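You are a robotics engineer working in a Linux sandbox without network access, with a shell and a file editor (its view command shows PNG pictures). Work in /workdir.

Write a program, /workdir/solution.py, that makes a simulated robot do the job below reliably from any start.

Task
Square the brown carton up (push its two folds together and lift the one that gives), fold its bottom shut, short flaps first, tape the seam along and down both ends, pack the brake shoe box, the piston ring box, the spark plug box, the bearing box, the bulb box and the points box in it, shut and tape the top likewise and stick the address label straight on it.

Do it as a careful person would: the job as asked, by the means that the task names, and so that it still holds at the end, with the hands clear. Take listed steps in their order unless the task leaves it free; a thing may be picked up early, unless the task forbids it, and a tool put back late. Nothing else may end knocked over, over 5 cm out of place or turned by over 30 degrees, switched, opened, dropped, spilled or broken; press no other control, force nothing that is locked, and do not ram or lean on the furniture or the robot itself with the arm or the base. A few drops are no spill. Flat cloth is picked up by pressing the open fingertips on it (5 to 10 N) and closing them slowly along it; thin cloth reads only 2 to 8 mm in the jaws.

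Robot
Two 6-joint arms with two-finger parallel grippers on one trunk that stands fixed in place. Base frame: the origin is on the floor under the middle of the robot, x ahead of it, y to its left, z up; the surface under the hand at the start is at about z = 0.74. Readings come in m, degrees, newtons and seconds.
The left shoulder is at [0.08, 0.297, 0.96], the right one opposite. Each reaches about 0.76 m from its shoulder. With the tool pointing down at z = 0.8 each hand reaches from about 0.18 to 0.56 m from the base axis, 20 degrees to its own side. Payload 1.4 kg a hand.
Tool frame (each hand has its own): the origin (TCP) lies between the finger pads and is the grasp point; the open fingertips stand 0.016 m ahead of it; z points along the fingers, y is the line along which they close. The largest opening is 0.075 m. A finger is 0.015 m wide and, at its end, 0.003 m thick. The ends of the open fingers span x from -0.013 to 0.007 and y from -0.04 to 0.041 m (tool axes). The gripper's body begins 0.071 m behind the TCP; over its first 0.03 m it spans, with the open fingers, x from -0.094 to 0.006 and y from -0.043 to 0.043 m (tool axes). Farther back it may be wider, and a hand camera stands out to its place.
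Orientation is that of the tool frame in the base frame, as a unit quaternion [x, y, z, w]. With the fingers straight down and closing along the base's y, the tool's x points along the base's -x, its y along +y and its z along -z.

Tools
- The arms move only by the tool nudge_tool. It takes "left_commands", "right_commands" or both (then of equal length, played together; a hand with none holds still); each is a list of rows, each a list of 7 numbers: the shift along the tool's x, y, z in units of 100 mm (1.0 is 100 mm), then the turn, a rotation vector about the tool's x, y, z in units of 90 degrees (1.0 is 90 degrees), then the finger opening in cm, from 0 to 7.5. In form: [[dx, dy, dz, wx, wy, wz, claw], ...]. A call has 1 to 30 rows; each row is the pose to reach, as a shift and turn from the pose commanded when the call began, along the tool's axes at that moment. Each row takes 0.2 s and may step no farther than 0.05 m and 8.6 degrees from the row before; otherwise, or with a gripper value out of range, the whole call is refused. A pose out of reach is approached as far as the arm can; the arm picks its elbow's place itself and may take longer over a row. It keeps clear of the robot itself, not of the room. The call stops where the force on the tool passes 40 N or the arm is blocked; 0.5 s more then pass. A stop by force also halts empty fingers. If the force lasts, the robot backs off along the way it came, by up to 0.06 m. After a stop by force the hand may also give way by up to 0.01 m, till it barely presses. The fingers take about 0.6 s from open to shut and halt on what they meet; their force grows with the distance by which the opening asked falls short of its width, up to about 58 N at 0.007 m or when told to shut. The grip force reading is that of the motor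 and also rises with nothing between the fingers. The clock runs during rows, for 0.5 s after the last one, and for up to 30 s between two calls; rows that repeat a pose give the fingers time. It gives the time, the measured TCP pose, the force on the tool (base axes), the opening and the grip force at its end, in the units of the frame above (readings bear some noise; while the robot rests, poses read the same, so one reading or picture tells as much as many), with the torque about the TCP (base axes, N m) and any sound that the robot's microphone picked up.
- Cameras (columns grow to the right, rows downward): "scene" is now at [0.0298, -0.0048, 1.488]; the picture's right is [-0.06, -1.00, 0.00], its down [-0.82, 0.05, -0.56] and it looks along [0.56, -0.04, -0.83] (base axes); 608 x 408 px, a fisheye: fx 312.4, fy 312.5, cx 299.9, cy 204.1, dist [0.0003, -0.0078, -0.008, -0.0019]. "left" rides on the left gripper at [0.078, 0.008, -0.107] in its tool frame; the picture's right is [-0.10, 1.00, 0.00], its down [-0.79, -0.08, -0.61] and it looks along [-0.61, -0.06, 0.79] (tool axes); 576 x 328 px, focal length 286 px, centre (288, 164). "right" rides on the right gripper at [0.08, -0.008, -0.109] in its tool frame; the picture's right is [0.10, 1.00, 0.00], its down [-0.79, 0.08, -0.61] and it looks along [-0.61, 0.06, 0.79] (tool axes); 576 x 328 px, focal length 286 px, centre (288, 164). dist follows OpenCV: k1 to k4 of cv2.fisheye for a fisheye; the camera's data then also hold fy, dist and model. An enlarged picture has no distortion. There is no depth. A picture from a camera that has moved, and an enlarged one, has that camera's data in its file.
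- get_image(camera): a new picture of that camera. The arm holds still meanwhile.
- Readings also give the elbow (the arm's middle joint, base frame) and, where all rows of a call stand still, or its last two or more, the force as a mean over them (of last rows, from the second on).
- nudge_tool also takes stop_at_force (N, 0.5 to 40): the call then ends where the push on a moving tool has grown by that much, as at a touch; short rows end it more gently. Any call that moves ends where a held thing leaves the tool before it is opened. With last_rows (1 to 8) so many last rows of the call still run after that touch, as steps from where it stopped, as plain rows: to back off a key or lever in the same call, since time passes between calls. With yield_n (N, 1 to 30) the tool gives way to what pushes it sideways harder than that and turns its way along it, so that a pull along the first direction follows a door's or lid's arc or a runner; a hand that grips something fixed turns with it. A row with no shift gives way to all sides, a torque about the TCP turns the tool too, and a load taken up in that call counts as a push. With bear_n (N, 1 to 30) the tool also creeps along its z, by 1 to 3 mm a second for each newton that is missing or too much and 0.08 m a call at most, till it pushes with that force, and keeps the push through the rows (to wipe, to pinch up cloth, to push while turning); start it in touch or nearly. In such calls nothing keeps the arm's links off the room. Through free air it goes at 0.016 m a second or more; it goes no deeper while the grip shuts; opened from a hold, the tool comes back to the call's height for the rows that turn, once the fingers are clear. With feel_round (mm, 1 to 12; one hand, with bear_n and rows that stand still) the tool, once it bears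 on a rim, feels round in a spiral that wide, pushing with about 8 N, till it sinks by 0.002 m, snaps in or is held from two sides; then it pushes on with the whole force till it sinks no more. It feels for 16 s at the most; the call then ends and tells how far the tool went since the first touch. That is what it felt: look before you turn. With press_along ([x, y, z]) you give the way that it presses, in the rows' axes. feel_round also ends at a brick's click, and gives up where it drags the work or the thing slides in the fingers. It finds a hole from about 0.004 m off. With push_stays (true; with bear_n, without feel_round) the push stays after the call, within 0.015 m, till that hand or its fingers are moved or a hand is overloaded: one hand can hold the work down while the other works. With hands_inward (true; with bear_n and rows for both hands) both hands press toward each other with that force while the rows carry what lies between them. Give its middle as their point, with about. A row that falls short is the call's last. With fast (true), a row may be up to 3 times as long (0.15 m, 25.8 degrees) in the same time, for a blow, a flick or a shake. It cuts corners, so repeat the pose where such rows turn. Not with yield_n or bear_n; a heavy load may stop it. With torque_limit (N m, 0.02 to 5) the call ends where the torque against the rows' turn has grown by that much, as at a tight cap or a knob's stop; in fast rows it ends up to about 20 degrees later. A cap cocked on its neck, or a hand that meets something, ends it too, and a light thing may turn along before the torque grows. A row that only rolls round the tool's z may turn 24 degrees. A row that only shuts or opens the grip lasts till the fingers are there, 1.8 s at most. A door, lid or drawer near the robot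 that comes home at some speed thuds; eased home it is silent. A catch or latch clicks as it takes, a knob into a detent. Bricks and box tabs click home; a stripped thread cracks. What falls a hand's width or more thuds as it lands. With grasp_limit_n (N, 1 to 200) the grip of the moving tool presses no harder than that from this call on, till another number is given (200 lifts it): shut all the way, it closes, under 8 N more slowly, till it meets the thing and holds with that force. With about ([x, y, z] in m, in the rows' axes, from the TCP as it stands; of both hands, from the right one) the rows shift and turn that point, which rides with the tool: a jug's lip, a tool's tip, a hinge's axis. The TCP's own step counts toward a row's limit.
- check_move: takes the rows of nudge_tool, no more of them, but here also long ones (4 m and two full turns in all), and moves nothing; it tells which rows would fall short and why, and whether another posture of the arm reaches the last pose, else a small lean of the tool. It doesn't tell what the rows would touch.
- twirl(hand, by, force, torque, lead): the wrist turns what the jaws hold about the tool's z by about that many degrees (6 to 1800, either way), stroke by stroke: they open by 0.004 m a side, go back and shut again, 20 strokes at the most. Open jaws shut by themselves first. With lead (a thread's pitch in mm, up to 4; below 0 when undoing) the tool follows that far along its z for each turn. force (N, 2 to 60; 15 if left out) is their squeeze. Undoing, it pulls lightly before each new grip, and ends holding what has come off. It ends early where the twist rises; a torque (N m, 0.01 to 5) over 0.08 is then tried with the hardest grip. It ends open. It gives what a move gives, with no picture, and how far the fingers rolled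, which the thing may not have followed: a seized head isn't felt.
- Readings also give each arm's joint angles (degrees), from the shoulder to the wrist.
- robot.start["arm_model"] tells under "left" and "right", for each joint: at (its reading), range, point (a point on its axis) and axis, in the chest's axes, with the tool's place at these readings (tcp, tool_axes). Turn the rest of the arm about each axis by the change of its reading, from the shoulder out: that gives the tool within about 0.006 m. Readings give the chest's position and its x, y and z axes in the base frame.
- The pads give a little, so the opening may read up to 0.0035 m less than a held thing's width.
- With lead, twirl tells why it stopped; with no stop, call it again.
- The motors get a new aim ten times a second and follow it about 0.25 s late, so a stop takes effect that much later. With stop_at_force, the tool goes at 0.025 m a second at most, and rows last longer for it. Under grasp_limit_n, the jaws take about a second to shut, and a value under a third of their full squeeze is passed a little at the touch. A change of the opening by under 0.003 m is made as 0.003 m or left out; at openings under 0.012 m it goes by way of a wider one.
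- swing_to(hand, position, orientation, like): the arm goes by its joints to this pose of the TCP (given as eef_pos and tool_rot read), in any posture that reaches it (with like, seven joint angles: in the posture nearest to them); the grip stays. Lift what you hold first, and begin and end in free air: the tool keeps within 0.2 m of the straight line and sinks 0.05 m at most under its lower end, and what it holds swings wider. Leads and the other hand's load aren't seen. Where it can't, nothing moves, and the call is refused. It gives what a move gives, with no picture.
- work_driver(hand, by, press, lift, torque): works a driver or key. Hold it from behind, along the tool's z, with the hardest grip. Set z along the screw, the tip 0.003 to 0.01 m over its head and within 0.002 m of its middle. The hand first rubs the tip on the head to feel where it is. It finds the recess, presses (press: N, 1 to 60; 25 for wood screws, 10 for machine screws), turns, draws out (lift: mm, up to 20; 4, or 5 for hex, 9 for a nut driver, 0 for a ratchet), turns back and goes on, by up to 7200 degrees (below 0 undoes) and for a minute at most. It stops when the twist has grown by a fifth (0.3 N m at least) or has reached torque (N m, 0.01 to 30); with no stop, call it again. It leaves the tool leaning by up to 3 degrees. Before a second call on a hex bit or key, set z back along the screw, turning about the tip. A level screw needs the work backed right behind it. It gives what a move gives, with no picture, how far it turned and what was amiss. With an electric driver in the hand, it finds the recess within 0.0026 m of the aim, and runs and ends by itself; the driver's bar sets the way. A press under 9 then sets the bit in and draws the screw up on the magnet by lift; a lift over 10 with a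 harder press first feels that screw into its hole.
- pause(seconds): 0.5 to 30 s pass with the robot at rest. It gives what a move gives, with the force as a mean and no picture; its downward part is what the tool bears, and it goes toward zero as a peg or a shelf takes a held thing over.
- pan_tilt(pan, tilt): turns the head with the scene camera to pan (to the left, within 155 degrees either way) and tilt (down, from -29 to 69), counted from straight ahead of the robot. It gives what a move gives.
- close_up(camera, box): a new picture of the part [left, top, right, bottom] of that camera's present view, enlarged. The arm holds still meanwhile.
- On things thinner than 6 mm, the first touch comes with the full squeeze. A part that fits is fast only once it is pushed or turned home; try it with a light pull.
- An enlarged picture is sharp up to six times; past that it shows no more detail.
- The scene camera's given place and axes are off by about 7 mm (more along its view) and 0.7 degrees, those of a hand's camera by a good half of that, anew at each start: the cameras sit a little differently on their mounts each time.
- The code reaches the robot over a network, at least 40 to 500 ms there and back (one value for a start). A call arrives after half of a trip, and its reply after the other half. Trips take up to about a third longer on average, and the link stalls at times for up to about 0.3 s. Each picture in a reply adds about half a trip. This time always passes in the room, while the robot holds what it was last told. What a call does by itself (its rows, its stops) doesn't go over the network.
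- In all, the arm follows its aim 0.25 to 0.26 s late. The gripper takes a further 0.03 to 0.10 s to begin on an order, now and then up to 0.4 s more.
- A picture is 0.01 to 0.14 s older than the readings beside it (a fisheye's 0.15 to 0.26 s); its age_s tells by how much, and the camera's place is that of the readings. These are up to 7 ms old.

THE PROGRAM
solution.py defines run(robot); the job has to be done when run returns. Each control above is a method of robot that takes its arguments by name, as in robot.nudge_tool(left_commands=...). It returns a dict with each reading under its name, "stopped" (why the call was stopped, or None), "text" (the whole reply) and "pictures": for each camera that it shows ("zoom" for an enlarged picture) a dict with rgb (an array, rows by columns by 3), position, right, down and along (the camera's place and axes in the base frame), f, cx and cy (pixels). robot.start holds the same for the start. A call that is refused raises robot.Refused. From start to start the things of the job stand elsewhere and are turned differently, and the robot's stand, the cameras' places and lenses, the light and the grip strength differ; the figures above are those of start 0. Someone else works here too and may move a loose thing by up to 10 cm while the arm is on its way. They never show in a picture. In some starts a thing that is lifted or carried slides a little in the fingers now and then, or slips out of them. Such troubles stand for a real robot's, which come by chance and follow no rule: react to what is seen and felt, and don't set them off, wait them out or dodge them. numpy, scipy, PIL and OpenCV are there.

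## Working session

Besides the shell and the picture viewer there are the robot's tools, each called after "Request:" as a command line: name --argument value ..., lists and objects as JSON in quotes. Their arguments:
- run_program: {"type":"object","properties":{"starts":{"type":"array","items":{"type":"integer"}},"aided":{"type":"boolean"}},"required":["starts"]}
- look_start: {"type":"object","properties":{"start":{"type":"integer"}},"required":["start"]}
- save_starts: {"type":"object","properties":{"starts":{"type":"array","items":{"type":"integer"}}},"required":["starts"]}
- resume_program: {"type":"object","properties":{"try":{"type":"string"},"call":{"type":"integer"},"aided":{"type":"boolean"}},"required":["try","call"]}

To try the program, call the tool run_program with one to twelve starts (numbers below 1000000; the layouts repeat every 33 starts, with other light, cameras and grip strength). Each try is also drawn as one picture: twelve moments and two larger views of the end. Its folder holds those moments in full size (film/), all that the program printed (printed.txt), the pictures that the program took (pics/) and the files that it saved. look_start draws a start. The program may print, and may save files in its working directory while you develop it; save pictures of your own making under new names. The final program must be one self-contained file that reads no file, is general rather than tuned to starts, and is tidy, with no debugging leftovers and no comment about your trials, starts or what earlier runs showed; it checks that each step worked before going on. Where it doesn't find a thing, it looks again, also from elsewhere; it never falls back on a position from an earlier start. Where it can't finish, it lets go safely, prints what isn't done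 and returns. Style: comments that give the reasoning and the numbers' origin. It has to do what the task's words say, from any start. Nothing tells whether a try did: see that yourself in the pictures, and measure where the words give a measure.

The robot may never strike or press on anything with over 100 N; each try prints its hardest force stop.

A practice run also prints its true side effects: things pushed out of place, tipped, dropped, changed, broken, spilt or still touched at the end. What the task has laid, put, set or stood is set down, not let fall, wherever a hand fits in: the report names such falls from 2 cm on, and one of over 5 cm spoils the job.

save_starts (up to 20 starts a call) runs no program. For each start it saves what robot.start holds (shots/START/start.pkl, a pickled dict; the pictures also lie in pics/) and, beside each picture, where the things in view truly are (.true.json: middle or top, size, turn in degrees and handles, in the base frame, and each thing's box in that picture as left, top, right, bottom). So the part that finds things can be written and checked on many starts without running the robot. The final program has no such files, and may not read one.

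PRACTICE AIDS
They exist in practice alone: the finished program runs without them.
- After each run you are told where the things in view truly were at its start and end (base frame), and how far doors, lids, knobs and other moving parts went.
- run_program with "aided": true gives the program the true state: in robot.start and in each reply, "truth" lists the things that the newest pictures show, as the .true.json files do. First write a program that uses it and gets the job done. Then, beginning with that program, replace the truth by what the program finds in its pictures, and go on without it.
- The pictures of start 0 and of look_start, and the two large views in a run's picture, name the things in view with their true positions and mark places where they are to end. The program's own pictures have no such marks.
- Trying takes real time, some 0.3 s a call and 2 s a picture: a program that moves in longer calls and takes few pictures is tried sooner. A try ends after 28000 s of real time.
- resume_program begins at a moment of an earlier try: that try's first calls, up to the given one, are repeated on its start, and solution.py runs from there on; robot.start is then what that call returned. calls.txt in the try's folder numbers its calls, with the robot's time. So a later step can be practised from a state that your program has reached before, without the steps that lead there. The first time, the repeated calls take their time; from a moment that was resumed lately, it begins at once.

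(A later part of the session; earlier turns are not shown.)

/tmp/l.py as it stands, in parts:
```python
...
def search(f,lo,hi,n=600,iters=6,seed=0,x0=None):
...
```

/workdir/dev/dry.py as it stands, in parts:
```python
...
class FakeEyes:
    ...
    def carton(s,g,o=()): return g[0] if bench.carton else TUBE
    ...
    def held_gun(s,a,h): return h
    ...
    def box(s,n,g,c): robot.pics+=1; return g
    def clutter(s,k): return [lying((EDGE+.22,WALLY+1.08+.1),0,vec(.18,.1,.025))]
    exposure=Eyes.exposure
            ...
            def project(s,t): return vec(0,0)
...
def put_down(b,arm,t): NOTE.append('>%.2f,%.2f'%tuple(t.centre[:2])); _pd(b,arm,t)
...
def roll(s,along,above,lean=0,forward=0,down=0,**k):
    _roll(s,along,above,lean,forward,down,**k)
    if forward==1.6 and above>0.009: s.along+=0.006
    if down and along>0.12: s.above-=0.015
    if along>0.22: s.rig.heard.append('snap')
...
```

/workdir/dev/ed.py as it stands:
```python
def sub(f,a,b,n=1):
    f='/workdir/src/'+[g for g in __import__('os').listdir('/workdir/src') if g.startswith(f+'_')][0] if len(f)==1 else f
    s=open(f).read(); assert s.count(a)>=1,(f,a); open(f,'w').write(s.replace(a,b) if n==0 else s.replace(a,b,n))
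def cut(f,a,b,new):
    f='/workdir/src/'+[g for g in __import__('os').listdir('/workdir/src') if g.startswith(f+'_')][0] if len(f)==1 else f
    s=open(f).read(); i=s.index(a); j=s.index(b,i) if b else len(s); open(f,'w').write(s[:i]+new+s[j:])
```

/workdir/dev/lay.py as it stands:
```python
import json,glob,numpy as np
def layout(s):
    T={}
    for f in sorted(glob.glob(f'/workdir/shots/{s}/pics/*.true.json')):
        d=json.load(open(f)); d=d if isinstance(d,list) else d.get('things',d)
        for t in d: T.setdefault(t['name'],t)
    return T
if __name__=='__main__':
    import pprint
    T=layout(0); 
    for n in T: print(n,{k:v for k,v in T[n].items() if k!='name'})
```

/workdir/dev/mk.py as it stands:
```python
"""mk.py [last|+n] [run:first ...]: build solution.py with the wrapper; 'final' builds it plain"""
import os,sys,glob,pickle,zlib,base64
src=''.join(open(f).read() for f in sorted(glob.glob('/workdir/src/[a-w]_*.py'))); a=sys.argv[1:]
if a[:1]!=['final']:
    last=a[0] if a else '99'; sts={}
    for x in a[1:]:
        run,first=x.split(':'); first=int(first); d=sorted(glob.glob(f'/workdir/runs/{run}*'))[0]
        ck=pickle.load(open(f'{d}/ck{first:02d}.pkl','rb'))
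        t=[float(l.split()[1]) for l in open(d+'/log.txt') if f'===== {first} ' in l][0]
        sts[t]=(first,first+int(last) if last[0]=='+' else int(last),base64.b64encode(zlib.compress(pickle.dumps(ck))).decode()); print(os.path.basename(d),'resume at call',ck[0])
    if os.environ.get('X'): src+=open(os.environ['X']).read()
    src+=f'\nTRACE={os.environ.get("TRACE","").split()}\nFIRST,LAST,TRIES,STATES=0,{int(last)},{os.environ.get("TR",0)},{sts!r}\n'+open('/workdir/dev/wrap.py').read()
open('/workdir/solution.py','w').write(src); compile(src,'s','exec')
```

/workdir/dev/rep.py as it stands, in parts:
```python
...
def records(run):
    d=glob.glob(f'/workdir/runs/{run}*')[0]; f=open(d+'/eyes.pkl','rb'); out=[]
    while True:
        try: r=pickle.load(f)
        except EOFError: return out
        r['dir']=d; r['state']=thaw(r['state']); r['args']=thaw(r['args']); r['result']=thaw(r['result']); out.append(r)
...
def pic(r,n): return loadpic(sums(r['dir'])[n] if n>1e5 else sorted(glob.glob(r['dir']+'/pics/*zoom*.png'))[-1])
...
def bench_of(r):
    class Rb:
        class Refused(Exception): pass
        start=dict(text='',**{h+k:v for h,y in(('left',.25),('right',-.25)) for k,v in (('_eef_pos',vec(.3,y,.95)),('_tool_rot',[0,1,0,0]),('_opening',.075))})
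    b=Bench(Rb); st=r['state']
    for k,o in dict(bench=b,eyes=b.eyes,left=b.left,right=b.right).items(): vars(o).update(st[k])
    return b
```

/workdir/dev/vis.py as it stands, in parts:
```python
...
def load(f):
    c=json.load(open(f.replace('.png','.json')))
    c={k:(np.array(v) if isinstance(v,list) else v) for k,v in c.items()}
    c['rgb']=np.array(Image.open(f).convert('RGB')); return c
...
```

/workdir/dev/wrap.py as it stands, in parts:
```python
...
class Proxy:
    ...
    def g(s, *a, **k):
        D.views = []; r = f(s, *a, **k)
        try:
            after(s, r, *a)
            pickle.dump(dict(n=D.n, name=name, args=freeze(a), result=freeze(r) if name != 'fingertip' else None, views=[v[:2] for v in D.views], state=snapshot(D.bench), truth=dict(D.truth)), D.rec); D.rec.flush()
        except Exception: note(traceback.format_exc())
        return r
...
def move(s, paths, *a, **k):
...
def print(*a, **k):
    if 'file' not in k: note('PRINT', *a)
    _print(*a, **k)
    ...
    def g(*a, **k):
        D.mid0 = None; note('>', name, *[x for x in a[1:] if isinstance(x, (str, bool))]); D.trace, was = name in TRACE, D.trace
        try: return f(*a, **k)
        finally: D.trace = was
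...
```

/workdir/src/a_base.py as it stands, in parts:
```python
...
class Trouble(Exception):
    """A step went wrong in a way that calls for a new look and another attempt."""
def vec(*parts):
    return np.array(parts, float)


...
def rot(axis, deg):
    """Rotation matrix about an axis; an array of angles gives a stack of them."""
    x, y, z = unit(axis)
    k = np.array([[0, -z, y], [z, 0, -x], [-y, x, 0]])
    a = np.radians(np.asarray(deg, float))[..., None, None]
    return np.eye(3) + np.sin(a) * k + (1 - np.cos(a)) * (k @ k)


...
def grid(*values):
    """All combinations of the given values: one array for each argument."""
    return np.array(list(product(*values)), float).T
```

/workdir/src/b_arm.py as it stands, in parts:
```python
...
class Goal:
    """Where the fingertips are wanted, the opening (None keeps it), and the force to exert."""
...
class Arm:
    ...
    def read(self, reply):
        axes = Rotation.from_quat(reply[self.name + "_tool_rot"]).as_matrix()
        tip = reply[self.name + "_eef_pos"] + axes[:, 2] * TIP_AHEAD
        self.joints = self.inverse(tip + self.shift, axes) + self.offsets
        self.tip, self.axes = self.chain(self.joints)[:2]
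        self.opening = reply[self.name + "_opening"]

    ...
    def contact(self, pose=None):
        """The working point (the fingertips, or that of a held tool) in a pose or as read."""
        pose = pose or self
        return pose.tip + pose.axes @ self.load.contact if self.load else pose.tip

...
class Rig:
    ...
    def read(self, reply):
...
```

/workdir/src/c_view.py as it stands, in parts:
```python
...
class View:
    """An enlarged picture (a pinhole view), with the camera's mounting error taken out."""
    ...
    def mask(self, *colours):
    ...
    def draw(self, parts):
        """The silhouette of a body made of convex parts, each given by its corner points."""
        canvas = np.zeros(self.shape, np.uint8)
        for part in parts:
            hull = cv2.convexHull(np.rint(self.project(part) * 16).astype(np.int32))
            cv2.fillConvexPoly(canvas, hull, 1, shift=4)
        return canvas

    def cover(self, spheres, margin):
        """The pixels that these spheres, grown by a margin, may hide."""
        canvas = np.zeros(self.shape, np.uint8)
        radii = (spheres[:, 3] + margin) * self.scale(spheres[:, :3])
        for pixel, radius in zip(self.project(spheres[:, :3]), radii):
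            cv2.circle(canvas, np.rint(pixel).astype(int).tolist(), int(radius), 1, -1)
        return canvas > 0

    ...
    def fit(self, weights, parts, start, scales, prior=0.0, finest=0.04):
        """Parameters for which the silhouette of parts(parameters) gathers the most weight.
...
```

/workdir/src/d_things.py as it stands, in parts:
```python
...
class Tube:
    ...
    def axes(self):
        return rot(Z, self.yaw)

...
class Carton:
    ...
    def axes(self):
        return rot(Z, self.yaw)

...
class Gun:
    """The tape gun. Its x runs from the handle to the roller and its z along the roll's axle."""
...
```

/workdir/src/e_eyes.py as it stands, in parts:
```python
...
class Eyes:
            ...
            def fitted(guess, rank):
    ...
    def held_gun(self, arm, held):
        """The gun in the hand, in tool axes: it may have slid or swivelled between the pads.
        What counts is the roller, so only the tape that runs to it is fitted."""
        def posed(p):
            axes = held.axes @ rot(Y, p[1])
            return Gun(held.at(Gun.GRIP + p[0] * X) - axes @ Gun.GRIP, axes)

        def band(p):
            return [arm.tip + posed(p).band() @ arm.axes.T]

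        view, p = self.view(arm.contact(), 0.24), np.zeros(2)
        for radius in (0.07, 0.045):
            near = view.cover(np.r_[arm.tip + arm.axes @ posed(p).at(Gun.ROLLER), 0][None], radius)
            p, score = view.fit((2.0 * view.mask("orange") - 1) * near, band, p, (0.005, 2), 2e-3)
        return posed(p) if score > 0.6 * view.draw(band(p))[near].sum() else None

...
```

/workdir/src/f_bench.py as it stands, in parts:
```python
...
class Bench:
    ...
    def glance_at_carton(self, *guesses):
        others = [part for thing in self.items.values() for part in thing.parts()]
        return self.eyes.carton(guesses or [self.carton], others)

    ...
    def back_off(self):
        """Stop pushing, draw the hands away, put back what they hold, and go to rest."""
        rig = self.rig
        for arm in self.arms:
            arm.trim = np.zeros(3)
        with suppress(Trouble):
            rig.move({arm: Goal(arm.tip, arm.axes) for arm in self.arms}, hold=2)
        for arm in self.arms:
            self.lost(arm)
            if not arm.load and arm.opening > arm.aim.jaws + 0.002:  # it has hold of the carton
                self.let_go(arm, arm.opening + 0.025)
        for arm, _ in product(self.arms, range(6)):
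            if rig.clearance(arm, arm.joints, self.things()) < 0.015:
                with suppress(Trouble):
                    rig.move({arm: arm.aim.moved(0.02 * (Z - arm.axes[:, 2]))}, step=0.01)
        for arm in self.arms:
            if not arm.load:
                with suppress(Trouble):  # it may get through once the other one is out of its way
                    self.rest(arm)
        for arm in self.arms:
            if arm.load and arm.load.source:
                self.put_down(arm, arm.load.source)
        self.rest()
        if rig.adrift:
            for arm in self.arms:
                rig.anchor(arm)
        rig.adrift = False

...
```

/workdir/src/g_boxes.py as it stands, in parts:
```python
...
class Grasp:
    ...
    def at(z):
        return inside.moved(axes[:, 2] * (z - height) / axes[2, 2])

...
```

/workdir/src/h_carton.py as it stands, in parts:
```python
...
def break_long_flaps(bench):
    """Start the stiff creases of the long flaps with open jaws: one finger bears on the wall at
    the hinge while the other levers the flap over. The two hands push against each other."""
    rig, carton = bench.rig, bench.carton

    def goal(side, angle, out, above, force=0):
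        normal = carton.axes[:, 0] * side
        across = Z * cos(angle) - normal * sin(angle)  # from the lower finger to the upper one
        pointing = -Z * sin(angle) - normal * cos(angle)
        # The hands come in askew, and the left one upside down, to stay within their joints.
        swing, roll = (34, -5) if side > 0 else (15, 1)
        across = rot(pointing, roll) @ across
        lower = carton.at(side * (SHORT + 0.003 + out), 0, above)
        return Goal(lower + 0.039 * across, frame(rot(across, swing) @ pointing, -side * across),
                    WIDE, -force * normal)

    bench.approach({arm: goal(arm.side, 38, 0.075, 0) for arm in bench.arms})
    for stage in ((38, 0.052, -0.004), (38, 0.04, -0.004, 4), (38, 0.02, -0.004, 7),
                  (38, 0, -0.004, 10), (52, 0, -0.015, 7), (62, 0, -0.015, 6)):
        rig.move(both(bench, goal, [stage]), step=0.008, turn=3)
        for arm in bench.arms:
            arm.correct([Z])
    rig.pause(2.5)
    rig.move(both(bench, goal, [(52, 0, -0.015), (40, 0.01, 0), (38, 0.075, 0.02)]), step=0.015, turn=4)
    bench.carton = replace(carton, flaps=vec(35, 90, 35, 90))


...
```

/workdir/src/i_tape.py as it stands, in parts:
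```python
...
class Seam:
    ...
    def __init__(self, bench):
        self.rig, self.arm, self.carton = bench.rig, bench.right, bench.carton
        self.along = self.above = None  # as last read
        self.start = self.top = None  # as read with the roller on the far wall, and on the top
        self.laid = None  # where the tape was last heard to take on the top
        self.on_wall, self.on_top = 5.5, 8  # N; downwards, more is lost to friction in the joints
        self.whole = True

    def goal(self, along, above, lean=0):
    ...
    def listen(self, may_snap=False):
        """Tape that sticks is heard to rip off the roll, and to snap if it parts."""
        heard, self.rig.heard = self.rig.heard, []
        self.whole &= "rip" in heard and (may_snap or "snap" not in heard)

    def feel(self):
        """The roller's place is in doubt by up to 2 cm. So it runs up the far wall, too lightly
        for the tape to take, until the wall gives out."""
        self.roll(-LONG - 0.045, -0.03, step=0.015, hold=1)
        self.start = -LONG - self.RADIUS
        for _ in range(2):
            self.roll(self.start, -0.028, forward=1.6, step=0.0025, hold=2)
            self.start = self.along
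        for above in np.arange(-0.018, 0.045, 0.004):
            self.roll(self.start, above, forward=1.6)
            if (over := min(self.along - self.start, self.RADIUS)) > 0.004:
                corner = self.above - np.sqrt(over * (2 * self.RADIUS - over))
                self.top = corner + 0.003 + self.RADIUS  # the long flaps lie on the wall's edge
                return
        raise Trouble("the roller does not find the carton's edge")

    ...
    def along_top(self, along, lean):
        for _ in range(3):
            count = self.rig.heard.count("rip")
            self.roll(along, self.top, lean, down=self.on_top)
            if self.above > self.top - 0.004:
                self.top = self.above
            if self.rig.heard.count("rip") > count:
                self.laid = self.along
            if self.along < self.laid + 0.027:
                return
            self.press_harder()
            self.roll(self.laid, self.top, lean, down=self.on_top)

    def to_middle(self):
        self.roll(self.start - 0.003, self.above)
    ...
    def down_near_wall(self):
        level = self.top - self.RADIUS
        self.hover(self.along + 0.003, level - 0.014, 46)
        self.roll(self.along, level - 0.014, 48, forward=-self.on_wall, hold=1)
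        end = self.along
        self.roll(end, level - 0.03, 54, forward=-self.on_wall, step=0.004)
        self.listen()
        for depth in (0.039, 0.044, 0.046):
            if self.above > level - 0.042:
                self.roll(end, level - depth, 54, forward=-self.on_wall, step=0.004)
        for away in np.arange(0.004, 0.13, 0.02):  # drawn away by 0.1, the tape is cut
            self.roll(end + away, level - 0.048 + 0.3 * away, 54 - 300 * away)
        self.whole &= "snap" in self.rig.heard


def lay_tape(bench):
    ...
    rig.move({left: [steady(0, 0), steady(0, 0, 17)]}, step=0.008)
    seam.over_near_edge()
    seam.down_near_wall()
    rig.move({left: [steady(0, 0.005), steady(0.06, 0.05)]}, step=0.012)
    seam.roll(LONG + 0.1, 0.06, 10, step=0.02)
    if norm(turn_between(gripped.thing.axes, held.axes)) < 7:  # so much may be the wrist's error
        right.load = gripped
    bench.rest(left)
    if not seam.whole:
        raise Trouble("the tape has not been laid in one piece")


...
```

```bash
cd /workdir/dev; cat > hg.py <<'E'
exec(open('/workdir/dev/rep.py').read())
import os,re
def dataset():
    out=[]
    for run in sorted(glob.glob('/workdir/runs/1[12]*')):
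        if not os.path.exists(run+'/eyes.pkl'): continue
        errs={int(l.split()[0]):l for l in open(run+'/log.txt',errors='ignore') if 'held gun True' in l}
        try: rs=records(os.path.basename(run))
        except Exception: continue
        for r in rs:
            if r['name']=='held_gun' and r['n'] in errs:
                m=re.findall(r'\[([^\]]*)\]',errs[r['n']])
                if len(m)<2: continue
                b=bench_of(r); arm=b.right; c=b.carton
                e=np.array([float(x) for x in m[1].split()])/1e3
                true=arm.tip+arm.axes@r['result'].at(Gun.ROLLER)-c.axes@e
                out.append((os.path.basename(run),r['n'],r['state'],pic(r,r['views'][-1][0]),r['args'][-1],true,errs[r['n']].split()[-2:]))
    return out
E
cat > s_.py <<'E'
exec(open('hg.py').read())
ds=dataset(); pickle.dump(ds,open('/workdir/v/hg.pkl','wb'))
ims=[]
for run,n,st,p,held,true,ls in ds:
    b=bench_of(dict(state=st)); arm=b.right; c=b.carton
    v=View(p,b.eyes.mount,b.eyes.cast,2); b.eyes.view=lambda *a,**k:v
    r=b.eyes.held_gun(arm,held)
    f=lambda g:((arm.tip+arm.axes@g.at(Gun.ROLLER)-true)@c.axes*1e3).round().astype(int)
    print(run[:3],run[9:],n,'nom',f(held),'fit',f(r),*ls,end=' | ' if len(ims)%2==0 else '\n')
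    im=cv2.resize(p['rgb'],None,fx=.5,fy=.5).copy()
    for g,col in((held,(0,255,0)),(r,(0,0,255))):
        cv2.polylines(im,[cv2.convexHull(v.project(arm.tip+g.band()@arm.axes.T).astype(np.int32))],True,col,1)
    cv2.circle(im,tuple(v.project(true).astype(int).tolist()),3,(255,255,255),-1)
    ims.append((run,n,cv2.resize(im,(400,400))))
sel=[i[2] for i in ims if (i[0][:11],i[1]) in {('122_start62',325),('122_start62',470),('122_start63',330),('121_start49',304),('121_start47',325),('121_start48',378)}]
cv2.imwrite('/workdir/v/m.png',np.vstack([np.hstack(sel[:3]),np.hstack((sel[3:]+sel)[:3])])[:,:,::-1])
E
timeout 570 python s_.py | sed -E 's/ +/ /g; s/\[ /[/g'
```

```text
112 33 408 nom [0 -11 -1] fit [5 -11 -16] -1 1 | 112 33 784 nom [3 -7 0] fit [6 -7 -16] -1 1
112 36 307 nom [3 10 -2] fit [0 10 9] -1 1 | 112 36 636 nom [4 4 -4] fit [3 4 8] 0 2
112 37 521 nom [-21 -7 -1] fit [11 -7 7] -2 -2 | 112 37 696 nom [-20 -7 4] fit [13 -7 3] -1 -2
112 47 431 nom [1 -2 3] fit [6 -2 -3] -0 1 | 112 47 802 nom [-9 0 6] fit [3 0 0] 0 -1
112 52 305 nom [-3 3 3] fit [2 3 1] 1 2 | 112 52 419 nom [-5 1 2] fit [2 1 -1] 1 1
112 52 511 nom [-5 2 2] fit [1 2 0] 1 1 | 117 33 307 nom [-9 -11 3] fit [6 -11 -16] -1 -2
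117 33 657 nom [0 -9 -1] fit [5 -9 -18] -1 0 | 117 37 408 nom [-14 -14 1] fit [11 -14 -15] -1 -4
117 37 496 nom [-2 -13 1] fit [9 -13 -14] -1 -1 | 117 37 964 nom [0 -15 -1] fit [11 -15 -18] -3 1
117 37 1049 nom [-2 -13 1] fit [11 -13 -19] -2 0 | 117 41 309 nom [11 1 7] fit [2 1 -1] 2 1
117 42 391 nom [1 -2 1] fit [2 -2 -5] 1 0 | 117 42 748 nom [3 -1 0] fit [4 -1 -6] 1 1
117 44 332 nom [6 2 3] fit [0 2 -1] 1 1 | 117 44 717 nom [7 2 4] fit [1 2 -1] 1 1
117 48 319 nom [-8 -2 3] fit [2 -2 -1] 0 -4 | 117 48 747 nom [3 -1 -1] fit [2 -1 -2] 0 1
117 52 286 nom [5 0 4] fit [-1 0 -6] 1 2 | 121 41 326 nom [9 1 8] fit [0 1 -1] 2 1
121 41 661 nom [5 4 8] fit [-1 4 -1] 2 2 | 121 42 301 nom [2 -3 0] fit [4 -3 -6] 0 0
121 42 676 nom [-1 1 2] fit [3 1 -7] 1 0 | 121 44 346 nom [10 7 4] fit [-1 7 4] 2 2
121 44 780 nom [4 2 4] fit [2 2 0] 1 1 | 121 46 303 nom [-7 8 2] fit [-5 8 5] 3 -2
121 46 402 nom [5 9 4] fit [-9 9 6] 2 1 | 121 46 504 nom [6 8 2] fit [-6 8 5] 3 2
121 46 613 nom [-63 9 0] fit [-4 9 3] 3 -9 | 121 47 325 nom [-11 -1 8] fit [5 -1 -7] 1 -2
121 47 701 nom [-29 -3 7] fit [4 -3 -7] 0 -7 | 121 48 378 nom [3 0 -1] fit [2 0 0] 0 1
121 48 730 nom [-3 -2 1] fit [0 -2 -3] 0 -1 | 121 49 304 nom [13 13 6] fit [-7 13 12] 6 2
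121 49 695 nom [12 15 6] fit [-6 15 14] 6 1 | 121 51 298 nom [1 -5 2] fit [6 -5 -10] -0 1
121 51 388 nom [-11 -4 3] fit [6 -4 -9] -0 -3 | 121 51 751 nom [-9 -5 4] fit [5 -5 -13] -1 -1
121 52 297 nom [5 2 6] fit [-1 2 0] 2 1 | 121 52 649 nom [7 2 6] fit [0 2 0] 1 2
121 53 304 nom [3 6 7] fit [-5 6 -6] 0 1 | 121 53 402 nom [8 4 6] fit [-1 4 -3] 1 2
121 53 741 nom [10 3 5] fit [0 3 -7] 1 2 | 122 46 325 nom [7 8 3] fit [-7 8 5] 3 2
122 53 324 nom [8 3 5] fit [0 3 -4] 1 2 | 122 53 668 nom [7 2 4] fit [-2 2 -6] 1 2
122 54 300 nom [-5 -1 5] fit [3 -1 -7] 1 -1 | 122 54 1140 nom [-4 -1 2] fit [5 -1 -8] 0 -0
122 55 358 nom [6 -5 1] fit [2 -5 -12] -0 1 | 122 55 690 nom [4 -7 2] fit [5 -7 -18] -0 1
122 57 310 nom [13 -13 -2] fit [4 -13 -20] -2 2 | 122 57 671 nom [12 -14 -2] fit [3 -14 -25] -2 2
122 58 313 nom [-6 5 5] fit [-2 5 6] 1 -1 | 122 58 722 nom [-6 -1 0] fit [3 -1 -4] 1 -1
122 59 347 nom [8 10 3] fit [0 10 4] 4 2 | 122 59 688 nom [9 9 4] fit [-3 9 6] 3 2
122 60 303 nom [4 -8 1] fit [7 -8 -15] -0 0 | 122 61 306 nom [3 -9 0] fit [9 -9 -17] -1 1
122 61 716 nom [4 -8 0] fit [10 -8 -18] -1 1 | 122 62 325 nom [-2 -18 0] fit [17 -19 -29] -3 2
122 62 470 nom [-49 -19 -1] fit [16 -20 -20] -4 -9 | 122 62 519 nom [-13 -17 0] fit [16 -18 -26] -4 -3
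122 62 672 nom [-1 -20 0] fit [16 -20 -29] -4 2 | 122 62 812 nom [0 -19 0] fit [18 -20 -30] -4 1
122 63 330 nom [2 -14 -3] fit [10 -14 -22] -3 2 | 122 63 655 nom [11 -15 -1] fit [13 -15 -24] -4 3
122 64 302 nom [5 14 1] fit [-6 14 15] 4 1 | 122 64 685 nom [2 13 3] fit [-5 13 15] 4 1
```

View /workdir/v/m.png

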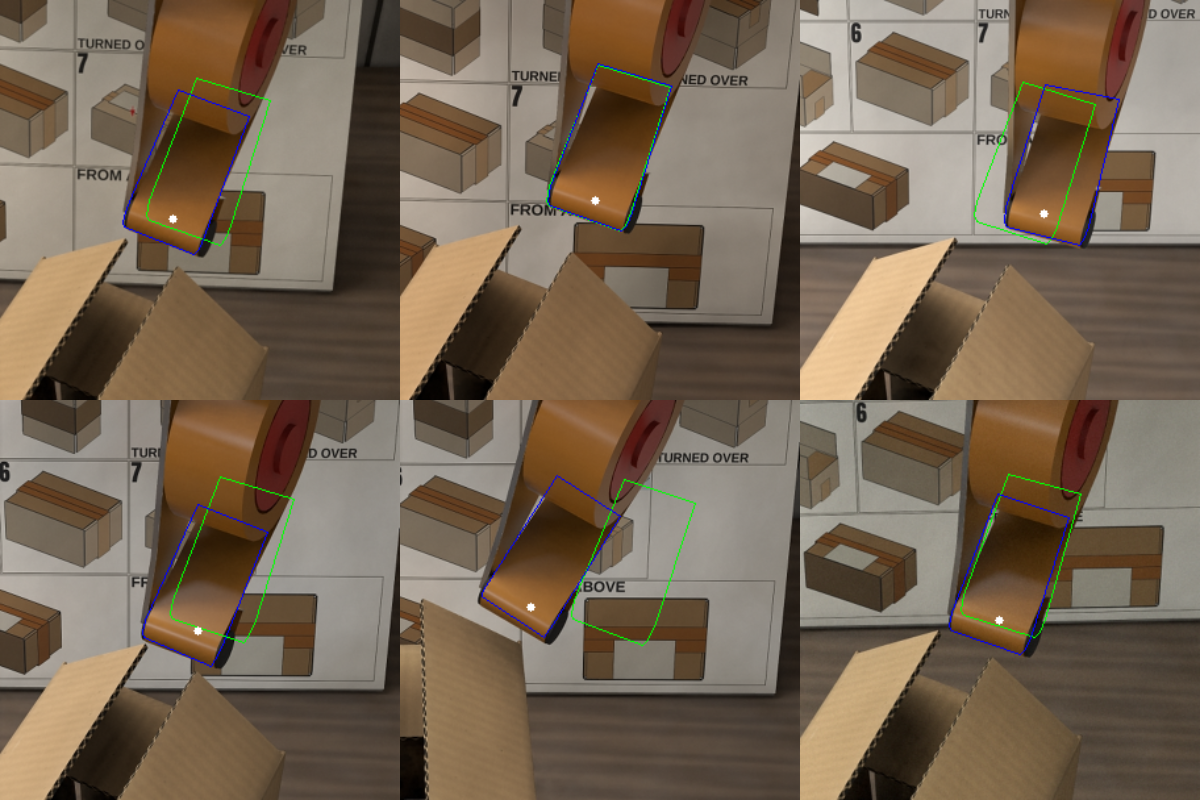

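```bash
cd /workdir/dev; cat > e_.py <<'E'
exec(open('/workdir/dev/ed.py').read())
sub('e','''        """The gun in the hand, in tool axes: it may have slid or swivelled between the pads.
        What counts is the roller, so only the tape that runs to it is fitted."""
        def posed(p):
            axes = held.axes @ rot(Y, p[1])
            return Gun(held.at(Gun.GRIP + p[0] * X) - axes @ Gun.GRIP, axes)
''','''        """The gun in the hand, in tool axes. It may have swivelled between the pads, and the
        wrist's error shifts it along the seam; its height is known best, and is left as it is.
        What counts is the roller, so only the tape that runs to it is fitted."""
        def posed(p):
            axes = held.axes @ rot(Y, p[1])
            return Gun(held.at(Gun.GRIP + p[0] * Y) - axes @ Gun.GRIP, axes)
''')
E
python e_.py; cat > s_.py <<'E'
exec(open('hg.py').read())
ds=pickle.load(open('/workdir/v/hg.pkl','rb')); E=[]
for run,n,st,p,held,true,ls in ds:
    b=bench_of(dict(state=st)); arm=b.right; c=b.carton
    v=View(p,b.eyes.mount,b.eyes.cast,2); b.eyes.view=lambda *a,**k:v
    r=b.eyes.held_gun(arm,held)
    E.append((arm.tip+arm.axes@r.at(Gun.ROLLER)-true)@c.axes*1e3)
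    if abs(E[-1]).max()>7.5 or '62' in run: print(run,n,E[-1].round())
E=np.array(E); print(E.mean(0),E.std(0),E.min(0),E.max(0))
E
timeout 570 python s_.py
```

```text
112_start37 521 [ 13. -11.   2.]
112_start37 696 [11. -3.  6.]
117_start41 309 [-1.  8.  7.]
117_start52 286 [-5.  9.  4.]
121_start41 326 [-3.  9.  8.]
121_start41 661 [-4. 11.  8.]
121_start42 676 [1. 8. 2.]
121_start46 402 [-9.  8.  5.]
121_start46 613 [-6. 13.  8.]
121_start47 325 [-1. 12.  9.]
121_start47 701 [-2.  9.  9.]
121_start49 304 [-5.  8.  7.]
121_start49 695 [-4. 10.  7.]
121_start53 304 [-8. 18.  7.]
121_start53 402 [-3. 12.  6.]
121_start53 741 [-3. 13.  6.]
122_start53 324 [-2. 12.  6.]
122_start53 668 [-5. 10.  4.]
122_start54 300 [1. 9. 5.]
122_start55 690 [-1.  8.  2.]
122_start59 347 [0. 8. 3.]
122_start62 325 [ 8.  5. -0.]
122_start62 470 [5. 6. 6.]
122_start62 519 [6. 5. 1.]
122_start62 672 [ 7.  5. -0.]
122_start62 812 [8. 5. 0.]
[0.413 5.098 2.694] [4.094 4.364 2.991] [ -8.989 -11.121  -3.612] [12.989 17.735  8.923]
```

```bash
cd /workdir/dev; cat > s_.py <<'E'
exec(open('hg.py').read())
def held_gun(self, arm, held, pivot, drop):
    def posed(p):
        lean=rot(Z,p[0]); P=Gun.GRIP-pivot*X
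        axes = held.axes @ lean @ rot(Y, p[1])
        return Gun(held.at(P+lean@(Gun.GRIP-P+drop*X)) - axes @ Gun.GRIP, axes)
    def band(p):
        return [arm.tip + posed(p).band() @ arm.axes.T]
    view, p = self.view(arm.contact(), 0.24), np.zeros(2)
    for radius in (0.07, 0.045):
        near = view.cover(np.r_[arm.tip + arm.axes @ posed(p).at(Gun.ROLLER), 0][None], radius)
        p, score = view.fit((2.0 * view.mask("orange") - 1) * near, band, p, (1.5, 2), 1e-3)
    return posed(p),p,score/view.draw(band(p))[near].sum()
ds=pickle.load(open('/workdir/v/hg.pkl','rb'))
for pivot,drop in((0,0),(0.07,0),(0,0.003),(0.07,0.003)):
  E=[]
  for run,n,st,p,held,true,ls in ds:
    b=bench_of(dict(state=st)); arm=b.right; c=b.carton
    v=View(p,b.eyes.mount,b.eyes.cast,2); b.eyes.view=lambda *a,**k:v
    r,q,s=held_gun(b.eyes,arm,held,pivot,drop)
    ax=c.axes.T@arm.axes@r.axes
    E.append(np.r_[(arm.tip+arm.axes@r.at(Gun.ROLLER)-true)@c.axes*1e3, np.degrees(np.arcsin(-ax[1,0]))-float(ls[0]),s])
  E=np.array(E); print(pivot,drop,E.mean(0).round(1),E.std(0).round(1),E.min(0).round(1),E.max(0).round(1))
E
timeout 570 python s_.py
```

```text
0 0 [-0.   6.7  4.7 -2.7  0.9] [3.8 4.9 3.4 1.8 0. ] [ -9.  -12.   -5.2  -5.4   0.7] [13.  20.7 13.6  4.   0.9]
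0.07 0 [ 0.2  6.1  4.  -1.9  0.9] [3.9 4.8 3.1 1.5 0. ] [ -8.6 -11.7  -4.7  -5.    0.7] [13.  20.3 11.2  3.5  0.9]
0 0.003 [-1.5  3.3  1.6 -1.6 -inf] [23.1  5.4  6.5  2.   nan] [-195.7  -17.1   -8.5   -4.5   -inf] [14.6 17.2 49.9  5.1  1. ]
0.07 0.003 [ 0.4  1.1  0.9 -0.7 -0.2] [ 8.  18.2  4.1  4.1  9.4] [ -59.  -149.1   -8.    -4.5  -80.2] [14.6 16.2 25.  31.8  0.9]/workdir/dev/s_.py:13: RuntimeWarning: divide by zero encountered in scalar divide
  return posed(p),p,score/view.draw(band(p))[near].sum()
numpy/_core/_methods.py:190: RuntimeWarning: invalid value encountered in subtract
  x = asanyarray(arr - arrmean)
```

```bash
cd /workdir/dev; cat > e_.py <<'E'
exec(open('/workdir/dev/ed.py').read())
cut('e','''        view, p = self.view(arm.contact(), 0.24), np.zeros(2)''','''    def clutter''','''        view = self.view(arm.contact(), 0.24)
        weights = 2.0 * view.mask("orange") - 1
        p = max(grid([0], range(-24, 25, 3)).T, key=lambda p: (weights * view.draw(band(p))).sum())
        for radius in (0.07, 0.045):
            near = view.cover(np.r_[arm.tip + arm.axes @ posed(p).at(Gun.ROLLER), 0][None], radius)
            p, score = view.fit(weights * near, band, p, (0.005, 2), 2e-3)
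        return posed(p) if score > 0.6 * view.draw(band(p))[near].sum() else None

''')
E
python e_.py; cat > s_.py <<'E'
exec(open('hg.py').read())
ds=pickle.load(open('/workdir/v/hg.pkl','rb')); E=[]
for run,n,st,p,held,true,ls in ds:
    b=bench_of(dict(state=st)); arm=b.right; c=b.carton
    v=View(p,b.eyes.mount,b.eyes.cast,2); b.eyes.view=lambda *a,**k:v
    r=b.eyes.held_gun(arm,held)
    E.append((arm.tip+arm.axes@r.at(Gun.ROLLER)-true)@c.axes*1e3)
E=np.array(E); print(E.mean(0),E.std(0),E.min(0),E.max(0))
E
timeout 570 python s_.py; python tp.py 122_start62 4 | cut -c1-2000 | tail -c 700; grep -a "^9[23][0-9] " ../runs/122_start62/log.txt | grep -a -v TRUE| sed -E 's/ +/ /g; s/bbf.*//' | cut -c1-190 | tail -16
```

```text
[0.397 5.081 2.691] [4.08  4.371 2.988] [ -8.989 -11.121  -3.612] [12.989 17.735  8.869]
130,-3 -95,-17 -97,-12 -100,-5 -95,-23x-9 -91,-23 -82,-22 -58,-21x5 -63,-23 -53,-21 -58,-23 -51,-21S -56,-23 -34,-21 -42,-24x-5 -29,-21 -39,-24x-5 -28,-22 -34,-25 -14,-21x5 -31,-25x-5 -15,-21x5 -32,-25x-4 -14,-21x4 -30,-25x-5 L 7,-20x6 -29,-23 1,-20 -36,-23 4,-20 -31,-23 24,-17 -47,-21x5 22,-17 -47,-21x5 18,-17x-5 -47,-21x5 39,-14 -56,-17x6 37,-14x-6 -57,-17x5 38,-14x-6 -57,-18x8 58,-11x-7 -63,-14x11 56,-11x-10 -65,-15x11 52,-11x-10 -64,-15x9 70,-7x-9 -66,-11x12 68,-7x-15 -69,-12x8 65,-8x-18 -73,-32x-6 -80,-9x10 -83,-11x4 -81,-10x4 -81,-9x4 -156,7x-48 -230,4x-42 -230,-8x-38 -230,-20x-37 -231,-22x-31 -213,-26 -195,-25 -177,-34x-14 -154,-40x-16 -131,-41x-11 -113,-43x-18 -30,-32x27 L 230,49x17
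921 2152.2 r [ 0.606 -0.103 0.897] e[ 51 -64 44] r15 F8 o21.7 | T[0.419 0.024 0.866] y63 t90 
922 2153.2 r [ 0.61 -0.098 0.895] e[ 55 -60 45] r15 F8 o21.7 | T[0.419 0.024 0.866] y63 t90 
923 2154.6 r [ 0.607 -0.06 0.891] e[ 55 -24 41] r12 o21.7 | T[0.419 0.024 0.866] y63 t90 
924 2156.2 r [ 0.59 -0.055 0.892] e[ 57 -26 36] r12 o21.7 | T[0.413 0.025 0.866] y61 t90 
925 2157.7 r [ 0.568 -0.06 0.883] e[ 53 -40 21] r13 o21.7 | T[0.405 0.025 0.866] y55 t90 
926 2159.1 r [ 0.546 -0.052 0.877] e[ 49 -40 9] r12 o21.7 | T[0.393 0.028 0.866] y47 t91 
927 2160.5 r [ 0.527 -0.038 0.876] e[ 48 -35 2] r12 o21.7 | T[0.383 0.031 0.867] y37 t92 
928 2161.9 r [ 0.508 -0.037 0.874] e[ 47 -42 -6] r12 o21.7 | T[0.373 0.034 0.868] y33 t92 
929 2163.3 r [0.452 0.039 0.885] e[10 26 -1] r4 o21.7 | T[0.373 0.034 0.868] y33 t92 
930 2166.7 l [0.428 0.141 0.971] e[-4 0 1] r0 o0.0 | T[0.365 0.029 0.866] y32 t91 
931 2169.8 r [0.211 0.139 0.966] e[-10 23 -11] r2 o21.7 | T[0.365 0.028 0.866] y32 t90 
932 2173.4 PRINT Stopped: the tape has not been laid in one piece. Not done: taping the bottom, laying the carton down, standing it upright, packing the boxes, folding the short top flaps, f
933 2175.0 l [0.485 0.408 1.12 ] e[ 0 0 -1] r0 o0.0 r [0.201 0.131 1.005] e[3 5 8] r1 o21.7 | T[0.365 0.028 0.866] y32 t90 
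937 2186.5 ! stopped in row 3 (right hand): the force on the tool passed its limit at 50 N (the readings are from after the stop); the commanded pose is now the measured one stopped in row 3
937 2186.5 r [ 0.253 -0.361 0.853] e[0 0 0] r0 o21.7 | T[0.31 0.037 0.861] y34 t82 
937 2186.5 END real 2628
```

```bash
cd /workdir/dev; cat > e_.py <<'E'
exec(open('/workdir/dev/ed.py').read())
sub('i','''        self.whole = True
''','')
sub('i','''        self.whole &= "rip" in heard and (may_snap or "snap" not in heard)
''','''        if "rip" not in heard or "snap" in heard and not may_snap:
            self.break_off()

    def break_off(self):
        """Give this strip up, and cut it while the left hand still holds the carton."""
        arm, away = self.arm, self.carton.axes @ vec(-0.06, 0.025 * np.sign(self.along), 0.11)
        arm.trim = np.zeros(3)
        self.rig.move({arm: [Goal(arm.tip + by, arm.aim.axes) for by in (0, away)]}, step=0.012)
        raise Trouble("the tape has not been laid in one piece")
''')
sub('i','''        """The roller's place is in doubt by up to 2 cm. So''','''        """The roller's place is in doubt by over 1 cm. So''')
sub('i','''            if (over := min(self.along - self.start, self.RADIUS)) > 0.004:''','''            if self.above < -0.008:
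                self.start = self.along
            elif (over := min(self.along - self.start, self.RADIUS)) > 0.004:''')
sub('i','''            self.roll(self.laid, self.top, lean, down=self.on_top)
''','''            self.roll(self.laid, self.top, lean, down=self.on_top)
        self.break_off()
''')
sub('i','''        self.whole &= "snap" in self.rig.heard
''','''        if "snap" not in self.rig.heard:
            self.break_off()
''')
sub('i','''    if not seam.whole:
        raise Trouble("the tape has not been laid in one piece")
''','')
sub('f','''            if arm.load and arm.load.source:
                self.put_down(arm, arm.load.source)
''','''            if arm.load and arm.load.source:
                self.carton = self.glance_at_carton() or self.carton
                self.put_down(arm, arm.load.source)
''')
E
python e_.py; for s in 53 54 55 57 58 59 60 61 64; do python tp.py 122_start$s | sed -E 's/heldT.*\] -?[0-9]+ -?[0-9]+ L//; s/x-?[0-9]+//g' | awk -v s=$s '{n=0;p=-999;m=0;c=0; for(i=6;i<=NF;i++){split($i,a,","); if($i!="L"&&a[1]>-112&&a[1]<72){ if(a[1]<p-3){c++;if(c>m)m=c;n++} if($i~/R/)c=0; p=a[1]} if(a[1]>150&&$i!="L")break}; printf "%s:%s back %d maxrun %d | ",s,$3,n,m}'; done
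```

```text
53:step6 back 0 maxrun 0 | 53:step12 back 0 maxrun 0 | 54:step6 back 0 maxrun 0 | 54:step12 back 0 maxrun 0 | 55:step6 back 0 maxrun 0 | 55:step12 back 0 maxrun 0 | 57:step6 back 0 maxrun 0 | 57:step12 back 0 maxrun 0 | 58:step6 back 0 maxrun 0 | 58:step12 back 0 maxrun 0 | 59:step6 back 0 maxrun 0 | 59:step12 back 0 maxrun 0 | 60:step6 back 0 maxrun 0 | 61:step6 back 0 maxrun 0 | 61:step12 back 0 maxrun 0 | 64:step6 back 0 maxrun 0 | 64:step12 back 0 maxrun 0 | 
```

```bash
cd /workdir/dev; grep -a "PRINT\|===== 1[01]" ../runs/122_start61/log.txt | cut -c1-90; n=$(grep -a "PRINT.*long flap" ../runs/122_start61/log.txt | head -1 | awk '{print $1}'); awk -v n=$n '$1>=n-16 && $1<=n' ../runs/122_start61/log.txt | grep -a -v TRUE| sed -E 's/ +/ /g; s/ [a-z]bf=[0-9]+//g; s/ o7[45]\.[0-9]//g; s/0\.([0-9]{2,3})/.\1/g' | cut -c1-190
```

```text
513 1061.1 PRINT the bearing box is not in the hand; trying again
557 1151.4 ===== 10 folding the short top flaps real 1078
590 1212.7 ===== 11 folding the long top flaps real 1136
626 1292.2 PRINT a long flap has not given way; trying again
630 1298.1 ===== 11 folding the long top flaps real 1217
655 1349.2 PRINT a long flap has not given way; trying again
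659 1355.0 ===== 11 folding the long top flaps real 1267
881 1823.4 PRINT Done.
610 1262.6 carton Carton [ 0.4 .031 68.5 1.688 1.25 90. 0. 90. ] T[.459 .174 .792] y68 t90 ltf=91 rtf=81 rw=88
610 1262.6 > break_long_flaps
612 1268.7 l [.452 .152 .876] e[1 0 2] r1 r [ .352 -.091 .871] e[ 0 -1 -3] r1 | T[.459 .174 .792] y68 t90 ltf=91 rtf=81 rw=88
613 1269.8 l [.451 .151 .873] e[0 0 0] r1 r [ .352 -.091 .871] e[ 0 -1 -3] r1 | T[.459 .174 .792] y68 t90 ltf=91 rtf=81 rw=88
614 1271.0 l [.45 .151 .873] e[0 0 0] r1 r [ .352 -.09 .872] e[-1 0 -2] r1 | T[.459 .174 .792] y68 t90 ltf=91 rtf=81 rw=88
615 1272.1 l [.45 .151 .873] e[0 0 0] r1 r [ .351 -.09 .872] e[-2 0 -2] r1 | T[.459 .174 .792] y68 t90 ltf=91 rtf=81 rw=88
616 1272.1 carton Carton [ .399 .031 68.5 1.688 1.25 90. 0. 90. ] T[.459 .174 .792] y68 t90 ltf=91 rtf=81 rw=88
617 1274.1 l [.441 .13 .865] e[-1 0 -4] r0 r [ .356 -.069 .875] e[-5 0 6] r0 | T[.459 .174 .792] y68 t90 ltf=91 rtf=81 rw=88
618 1275.3 l [.437 .118 .872] e[-1 -1 3] r1 F4 r [ .359 -.06 .874] e[-7 -2 4] r1 F4 | T[.458 .174 .792] y68 t90 btf=4 ftf=11 ltf=91 rtf=82 rw=88
619 1276.7 l [.433 .103 .873] e[2 3 3] r2 F7 r [ .368 -.044 .875] e[-5 -5 6] r2 F7 | T[.462 .18 .792] y68 t90 btf=13 ftf=29 ltf=91 rtf=82 rw=88
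620 1278.2 l [.438 .073 .888] e[15 -8 18] r6 F10 r [ .373 -.012 .884] e[-8 9 14] r5 F10 | T[.487 .166 .792] y61 t90 btf=10 ftf=20 ltf=91 rtf=82 rw=88
621 1280.0 l [.443 .068 .87 ] e[22 -8 18] r8 F7 r [ .378 -.007 .87 ] e[-5 8 18] r6 F7 | T[.487 .166 .792] y61 t90 btf=16 ftf=12 ltf=91 rtf=81 rw=88
622 1281.6 l [.443 .063 .863] e[24 -9 17] r8 F6 r [ .381 -.003 .864] e[-3 9 18] r6 F6 | T[.487 .166 .792] y62 t90 btf=24 ftf=12 ltf=91 rtf=82 rw=88
624 1287.8 l [.439 .135 .876] e[-12 -16 -18] r2 r [ .358 -.078 .88 ] e[ 6 12 -13] r3 | T[.478 .164 .792] y64 t90 btf=-19 ftf=-18 ltf=91 rtf=81 rw=88
626 1292.2 carton Carton [ .409 .044 58. -2.25 -2.5 90. -1.25 90. ] T[.495 .174 .792] y58 t90 ltf=91 rtf=81 rw=88
626 1292.2 PRINT a long flap has not given way; trying again
```

```bash
cd /workdir/dev; cat > bl.py <<'E'
import sys,re,glob
for d in sorted(sum((glob.glob('/workdir/runs/'+a+'*') for a in sys.argv[1:]),[])):
    on=0
    for l in open(d+'/log.txt',errors='ignore'):
        if '=====' in l: step=int(l.split()[3])
        if '> break_long' in l: on=1; out=[]
        if on and (' F' in l or len(out)==5) and 'e[' in l:
            es=[int(float(e.split()[-1])) for e in re.findall(r'e\[([^\]]*)\]',l)]
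            k='b' if step==5 else 't'
            fl=[(re.search(s+k+r'f=(-?\d+)',l) or [0,'0'])[1] for s in 'fb']
            out.append('%d,%d:%s/%s'%(*es,*fl))
            if len(out)==6: on=0; print(d[-2:],step,' '.join(out[1:]))
E
python bl.py 122
```

```text
46 5 10,8:24/25 0,1:7/40 10,13:7/55 7,14:8/70 -18,-23:6/38
46 5 2,8:21/38 2,4:33/41 11,12:48/56 5,13:58/72 -14,-24:31/41
53 5 8,11:26/26 1,5:33/40 11,18:44/55 7,18:53/69 -18,-18:29/38
53 11 7,10:26/25 4,5:38/35 14,17:53/48 5,18:71/58 -18,-24:38/31
54 5 9,9:29/27 3,3:40/39 14,14:54/54 9,12:66/71 -20,-22:36/38
54 11 3,11:27/25 1,4:40/40 11,14:55/54 4,11:75/66 -16,-24:41/36
55 5 8,7:30/26 1,1:40/42 11,13:53/59 8,12:63/72 -19,-23:34/40
55 11 5,9:29/27 2,1:42/40 11,13:58/53 5,12:75/64 -17,-23:41/35
57 5 8,6:10/18 -1,5:10/42 8,18:10/59 5,19:10/72 -13,-23:8/39
57 5 2,9:22/40 1,6:32/45 11,14:47/57 10,16:56/69 -17,-23:30/39
57 11 7,10:25/8 1,0:40/7 11,13:55/7 6,14:70/10 -16,-21:38/0
57 11 2,8:39/21 2,1:40/35 11,14:57/49 3,16:74/58 -11,-25:42/31
58 5 5,8:29/30 -1,3:40/42 10,14:53/58 8,13:64/71 -15,-23:35/38
58 11 3,2:30/10 4,3:32/12 28,13:23/52 21,11:16/65 -16,-25:3/35
58 11 2,3:27/38 1,-1:41/42 11,10:56/57 6,10:71/68 -13,-23:38/38
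59 5 9,11:26/26 2,7:34/41 13,19:46/55 7,19:55/70 -20,-23:29/38
59 11 8,10:28/25 5,5:38/35 11,15:55/48 2,15:74/59 -18,-23:40/32
60 5 7,11:28/25 -1,5:36/41 10,17:49/56 7,17:58/69 -16,-22:31/38
61 5 9,7:31/27 2,3:39/42 13,14:52/57 7,15:62/72 -19,-23:34/39
61 11 3,6:29/13 18,14:20/10 18,18:12/16 17,18:12/24 -18,-13:-18/-19
61 11 15,14:18/23 18,12:22/27 17,15:15/50 16,15:15/62 -17,-24:4/34
61 11 1,4:28/38 1,3:42/40 11,10:57/56 4,8:73/68 -11,-24:40/38
62 5 5,10:28/30 2,4:41/39 12,15:54/55 6,15:64/70 -19,-21:35/39
63 5 7,9:28/28 1,3:40/42 10,14:52/57 6,13:64/72 -19,-23:35/39
63 11 6,8:29/28 4,2:39/40 12,14:56/54 2,13:75/65 -17,-25:41/35
64 5 9,10:28/25 0,7:33/41 10,20:45/56 8,20:55/69 -19,-22:29/38
64 11 6,11:29/25 4,6:39/34 13,19:54/46 3,19:72/57 -17,-22:40/30
```

```bash
cd /workdir/dev; cat > e_.py <<'E'
exec(open('/workdir/dev/ed.py').read())
sub('h','''    for stage in ((38, 0.052, -0.004), (38, 0.04, -0.004, 4), (38, 0.02, -0.004, 7),
                  (38, 0, -0.004, 10), (52, 0, -0.015, 7), (62, 0, -0.015, 6)):
''','''    # They are aimed ever lower, or the upper fingers would ride up over the flaps' edges.
    for stage in ((38, 0.052, -0.006), (38, 0.04, -0.009, 4), (38, 0.02, -0.017, 7),
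                  (38, 0, -0.015, 10), (52, 0, -0.025, 7), (62, 0, -0.022, 6)):
''')
E
python e_.py; (Q=1 timeout 300 python dry.py 26 24 | cut -c1-170 | grep -v packing) ; grep -a "===== 9" ../runs/122_start60/log.txt | head -3; python mk.py 99 122_start60:9 122_start46:8 122_start57:11 122_start62:5 122_start61:11
```

```text
== start 26 0.193 -0.633
   making room  {} l:poi(-2,22) >0.41,0.38 l:bea(-2,22) >0.49,0.38 l:bra(-2,40) >0.31,0.38 l:pis(-10,28) >0.55,0.30
   folding the long bottom flaps  {'arms': 0.005}
   taping the bottom  {'arms': 0.008} >0.29,-0.39 >0.29,-0.39
   folding the long top flaps  {'arms': 0.005}
   taping the top  {'arms': 0.008} >0.29,-0.39
   sticking on the label  {'rfeeder': -0.036}
   putting the tape gun back  {} >0.44,-0.40
== start 24 0.193 -0.483
   making room  {} l:pis(-2,22) >0.38,0.38 l:bra(-2,40) >0.47,0.45 l:spa(-2,40) >0.44,0.53
   folding the long bottom flaps  {'arms': 0.005}
   taping the bottom  {'arms': 0.008} >0.30,-0.32 >0.30,-0.32
   folding the long top flaps  {'arms': 0.005}
   taping the top  {'arms': 0.008} >0.30,-0.32
   sticking on the label  {'rfeeder': -0.036, 'rwall': 0.001}
   putting the tape gun back  {} >0.44,-0.25
429  858.0 ===== 9 packing the boxes real 816
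564  992.3 ===== 9 packing the boxes real 962
697 1084.1 ===== 9 packing the boxes real 1086
122_start60 resume at call 429
122_start46 resume at call 439
122_start57 resume at call 598
122_start62 resume at call 242
122_start61 resume at call 590
```

```bash
cd /workdir/dev; python mk.py +1 122_start60:9 122_start46:8
```

```text
122_start60 resume at call 429
122_start46 resume at call 439
```

Request:
resume_program --try "122_start60" --call 429 --aided true

```text
start 60: the program ran to its end; ended at 1336 s after 245 calls; force stops 0; side effects: spark plug box was let fall 2 cm into its place; points box was let fall 3 cm into its place; picture: runs/123_start60/film.png
truly, at the start (base frame, m): brown carton middle [0.429, 0.047, 0.742], turned -84.0 degrees; brake shoe box middle [0.586, 0.507, 0.758], turned 12.0 degrees; brown carton inside top [0.385, 0.043, 0.818], turned -84.0 degrees; piston ring box middle [0.655, 0.37, 0.749], turned 35.0 degrees; spark plug box middle [0.456, 0.236, 0.753], turned 29.0 degrees; bearing box middle [0.592, 0.225, 0.751], turned 157.0 degrees; bulb box middle [0.436, 0.357, 0.759], turned 164.0 degrees; points box middle [0.547, 0.344, 0.752], turned 100.0 degrees; address label middle [0.69, -0.434, 0.815], turned -97.0 degrees; brown carton back bottom flap middle [0.357, -0.111, 0.751], turned to 0.0 degrees (shut 90.0, open 0.0); brown carton front bottom flap middle [0.341, 0.038, 0.742], turned to 0.0 degrees (shut 90.0, open 0.0); steel plate middle [0.443, 0.64, 0.753], turned -80.0 degrees; brown carton left bottom flap middle [0.341, 0.073, 0.748], turned to 0.0 degrees (shut 90.0, open 0.0); brown carton back wall middle [0.445, -0.102, 0.751], turned to 178.0 degrees (shut 90.0,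 open 0.0); brown carton left wall middle [0.426, 0.082, 0.748], turned to 2.0 degrees (shut 90.0, open 0.0); plate rest middle [0.518, 0.64, 0.746], turned -90.0 degrees
truly, at the end (base frame, m): brown carton middle [0.47, 0.086, 0.792], turned -89.0 degrees; brake shoe box middle [0.385, 0.05, 0.765], turned 0.0 degrees; piston ring box middle [0.367, 0.08, 0.815], turned -1.0 degrees; spark plug box middle [0.373, -0.002, 0.76], turned -11.0 degrees; bearing box middle [0.364, 0.079, 0.795], turned -91.0 degrees; bulb box middle [0.37, 0.104, 0.765], turned 180.0 degrees; address label middle [0.69, -0.434, 0.815], turned -97.0 degrees; brown carton left top flap middle [0.392, 0.193, 0.877], turned to -0.0 degrees (shut 90.0, open 0.0); red tape gun middle [0.363, -0.281, 0.769], turned -57.0 degrees; brown carton right top flap middle [0.395, -0.03, 0.877], turned to 1.3 degrees (shut 90.0, open 0.0); brown carton front top flap middle [0.47, 0.086, 0.881], turned to 0.6 degrees (shut 90.0, open 0.0); brown carton left wall middle [0.392, 0.193, 0.792], turned to 87.4 degrees (shut 90.0, open 0.0); brown carton right wall middle [0.395, -0.031, 0.792], turned to 87.4 degrees (shut 90.0, open 0.0); label feeder middle [0.716, -0.437, 0.777], turned -97.0 degrees; brown carton back top flap middle [0.317, 0.077, 0.881], turned to 0.5 degrees (shut 90.0, open 0.0)
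truly, parts that move: brown carton back bottom flap turns from 90 (shut) to 0 (open) degrees: 0 at the start, -4.5 to 90.4 on the way, 90.1 at the end; brown carton front bottom flap turns from 90 (shut) to 0 (open) degrees: 0 at the start, -2.6 to 90.3 on the way, 90.1 at the end; brown carton left bottom flap turns from 90 (shut) to 0 (open) degrees: 0 at the start, 0 to 151.2 on the way, 89.8 at the end; brown carton back wall turns from 90 (shut) to 0 (open) degrees: 178 at the start, 45 to 178 on the way, 92.6 at the end; brown carton left wall turns from 90 (shut) to 0 (open) degrees: 2 at the start, 2 to 135 on the way, 87.4 at the end; brown carton back top flap turns from 90 (shut) to 0 (open) degrees: 0 at the start, -0.1 to 2.1 on the way, 0.5 at the end; brown carton left top flap turns from 90 (shut) to 0 (open) degrees: 0 at the start, 0 to 0 on the way, -0 at the end; brown carton front top flap turns from 90 (shut) to 0 (open) degrees: 0 at the start, -2.4 to 1.6 on the way, 0.6 at the end
the spark plug box is not in the hand; trying again
the spark plug box is not to be seen; moving the carton aside
calls 674 t 1335.4 real 1026
```

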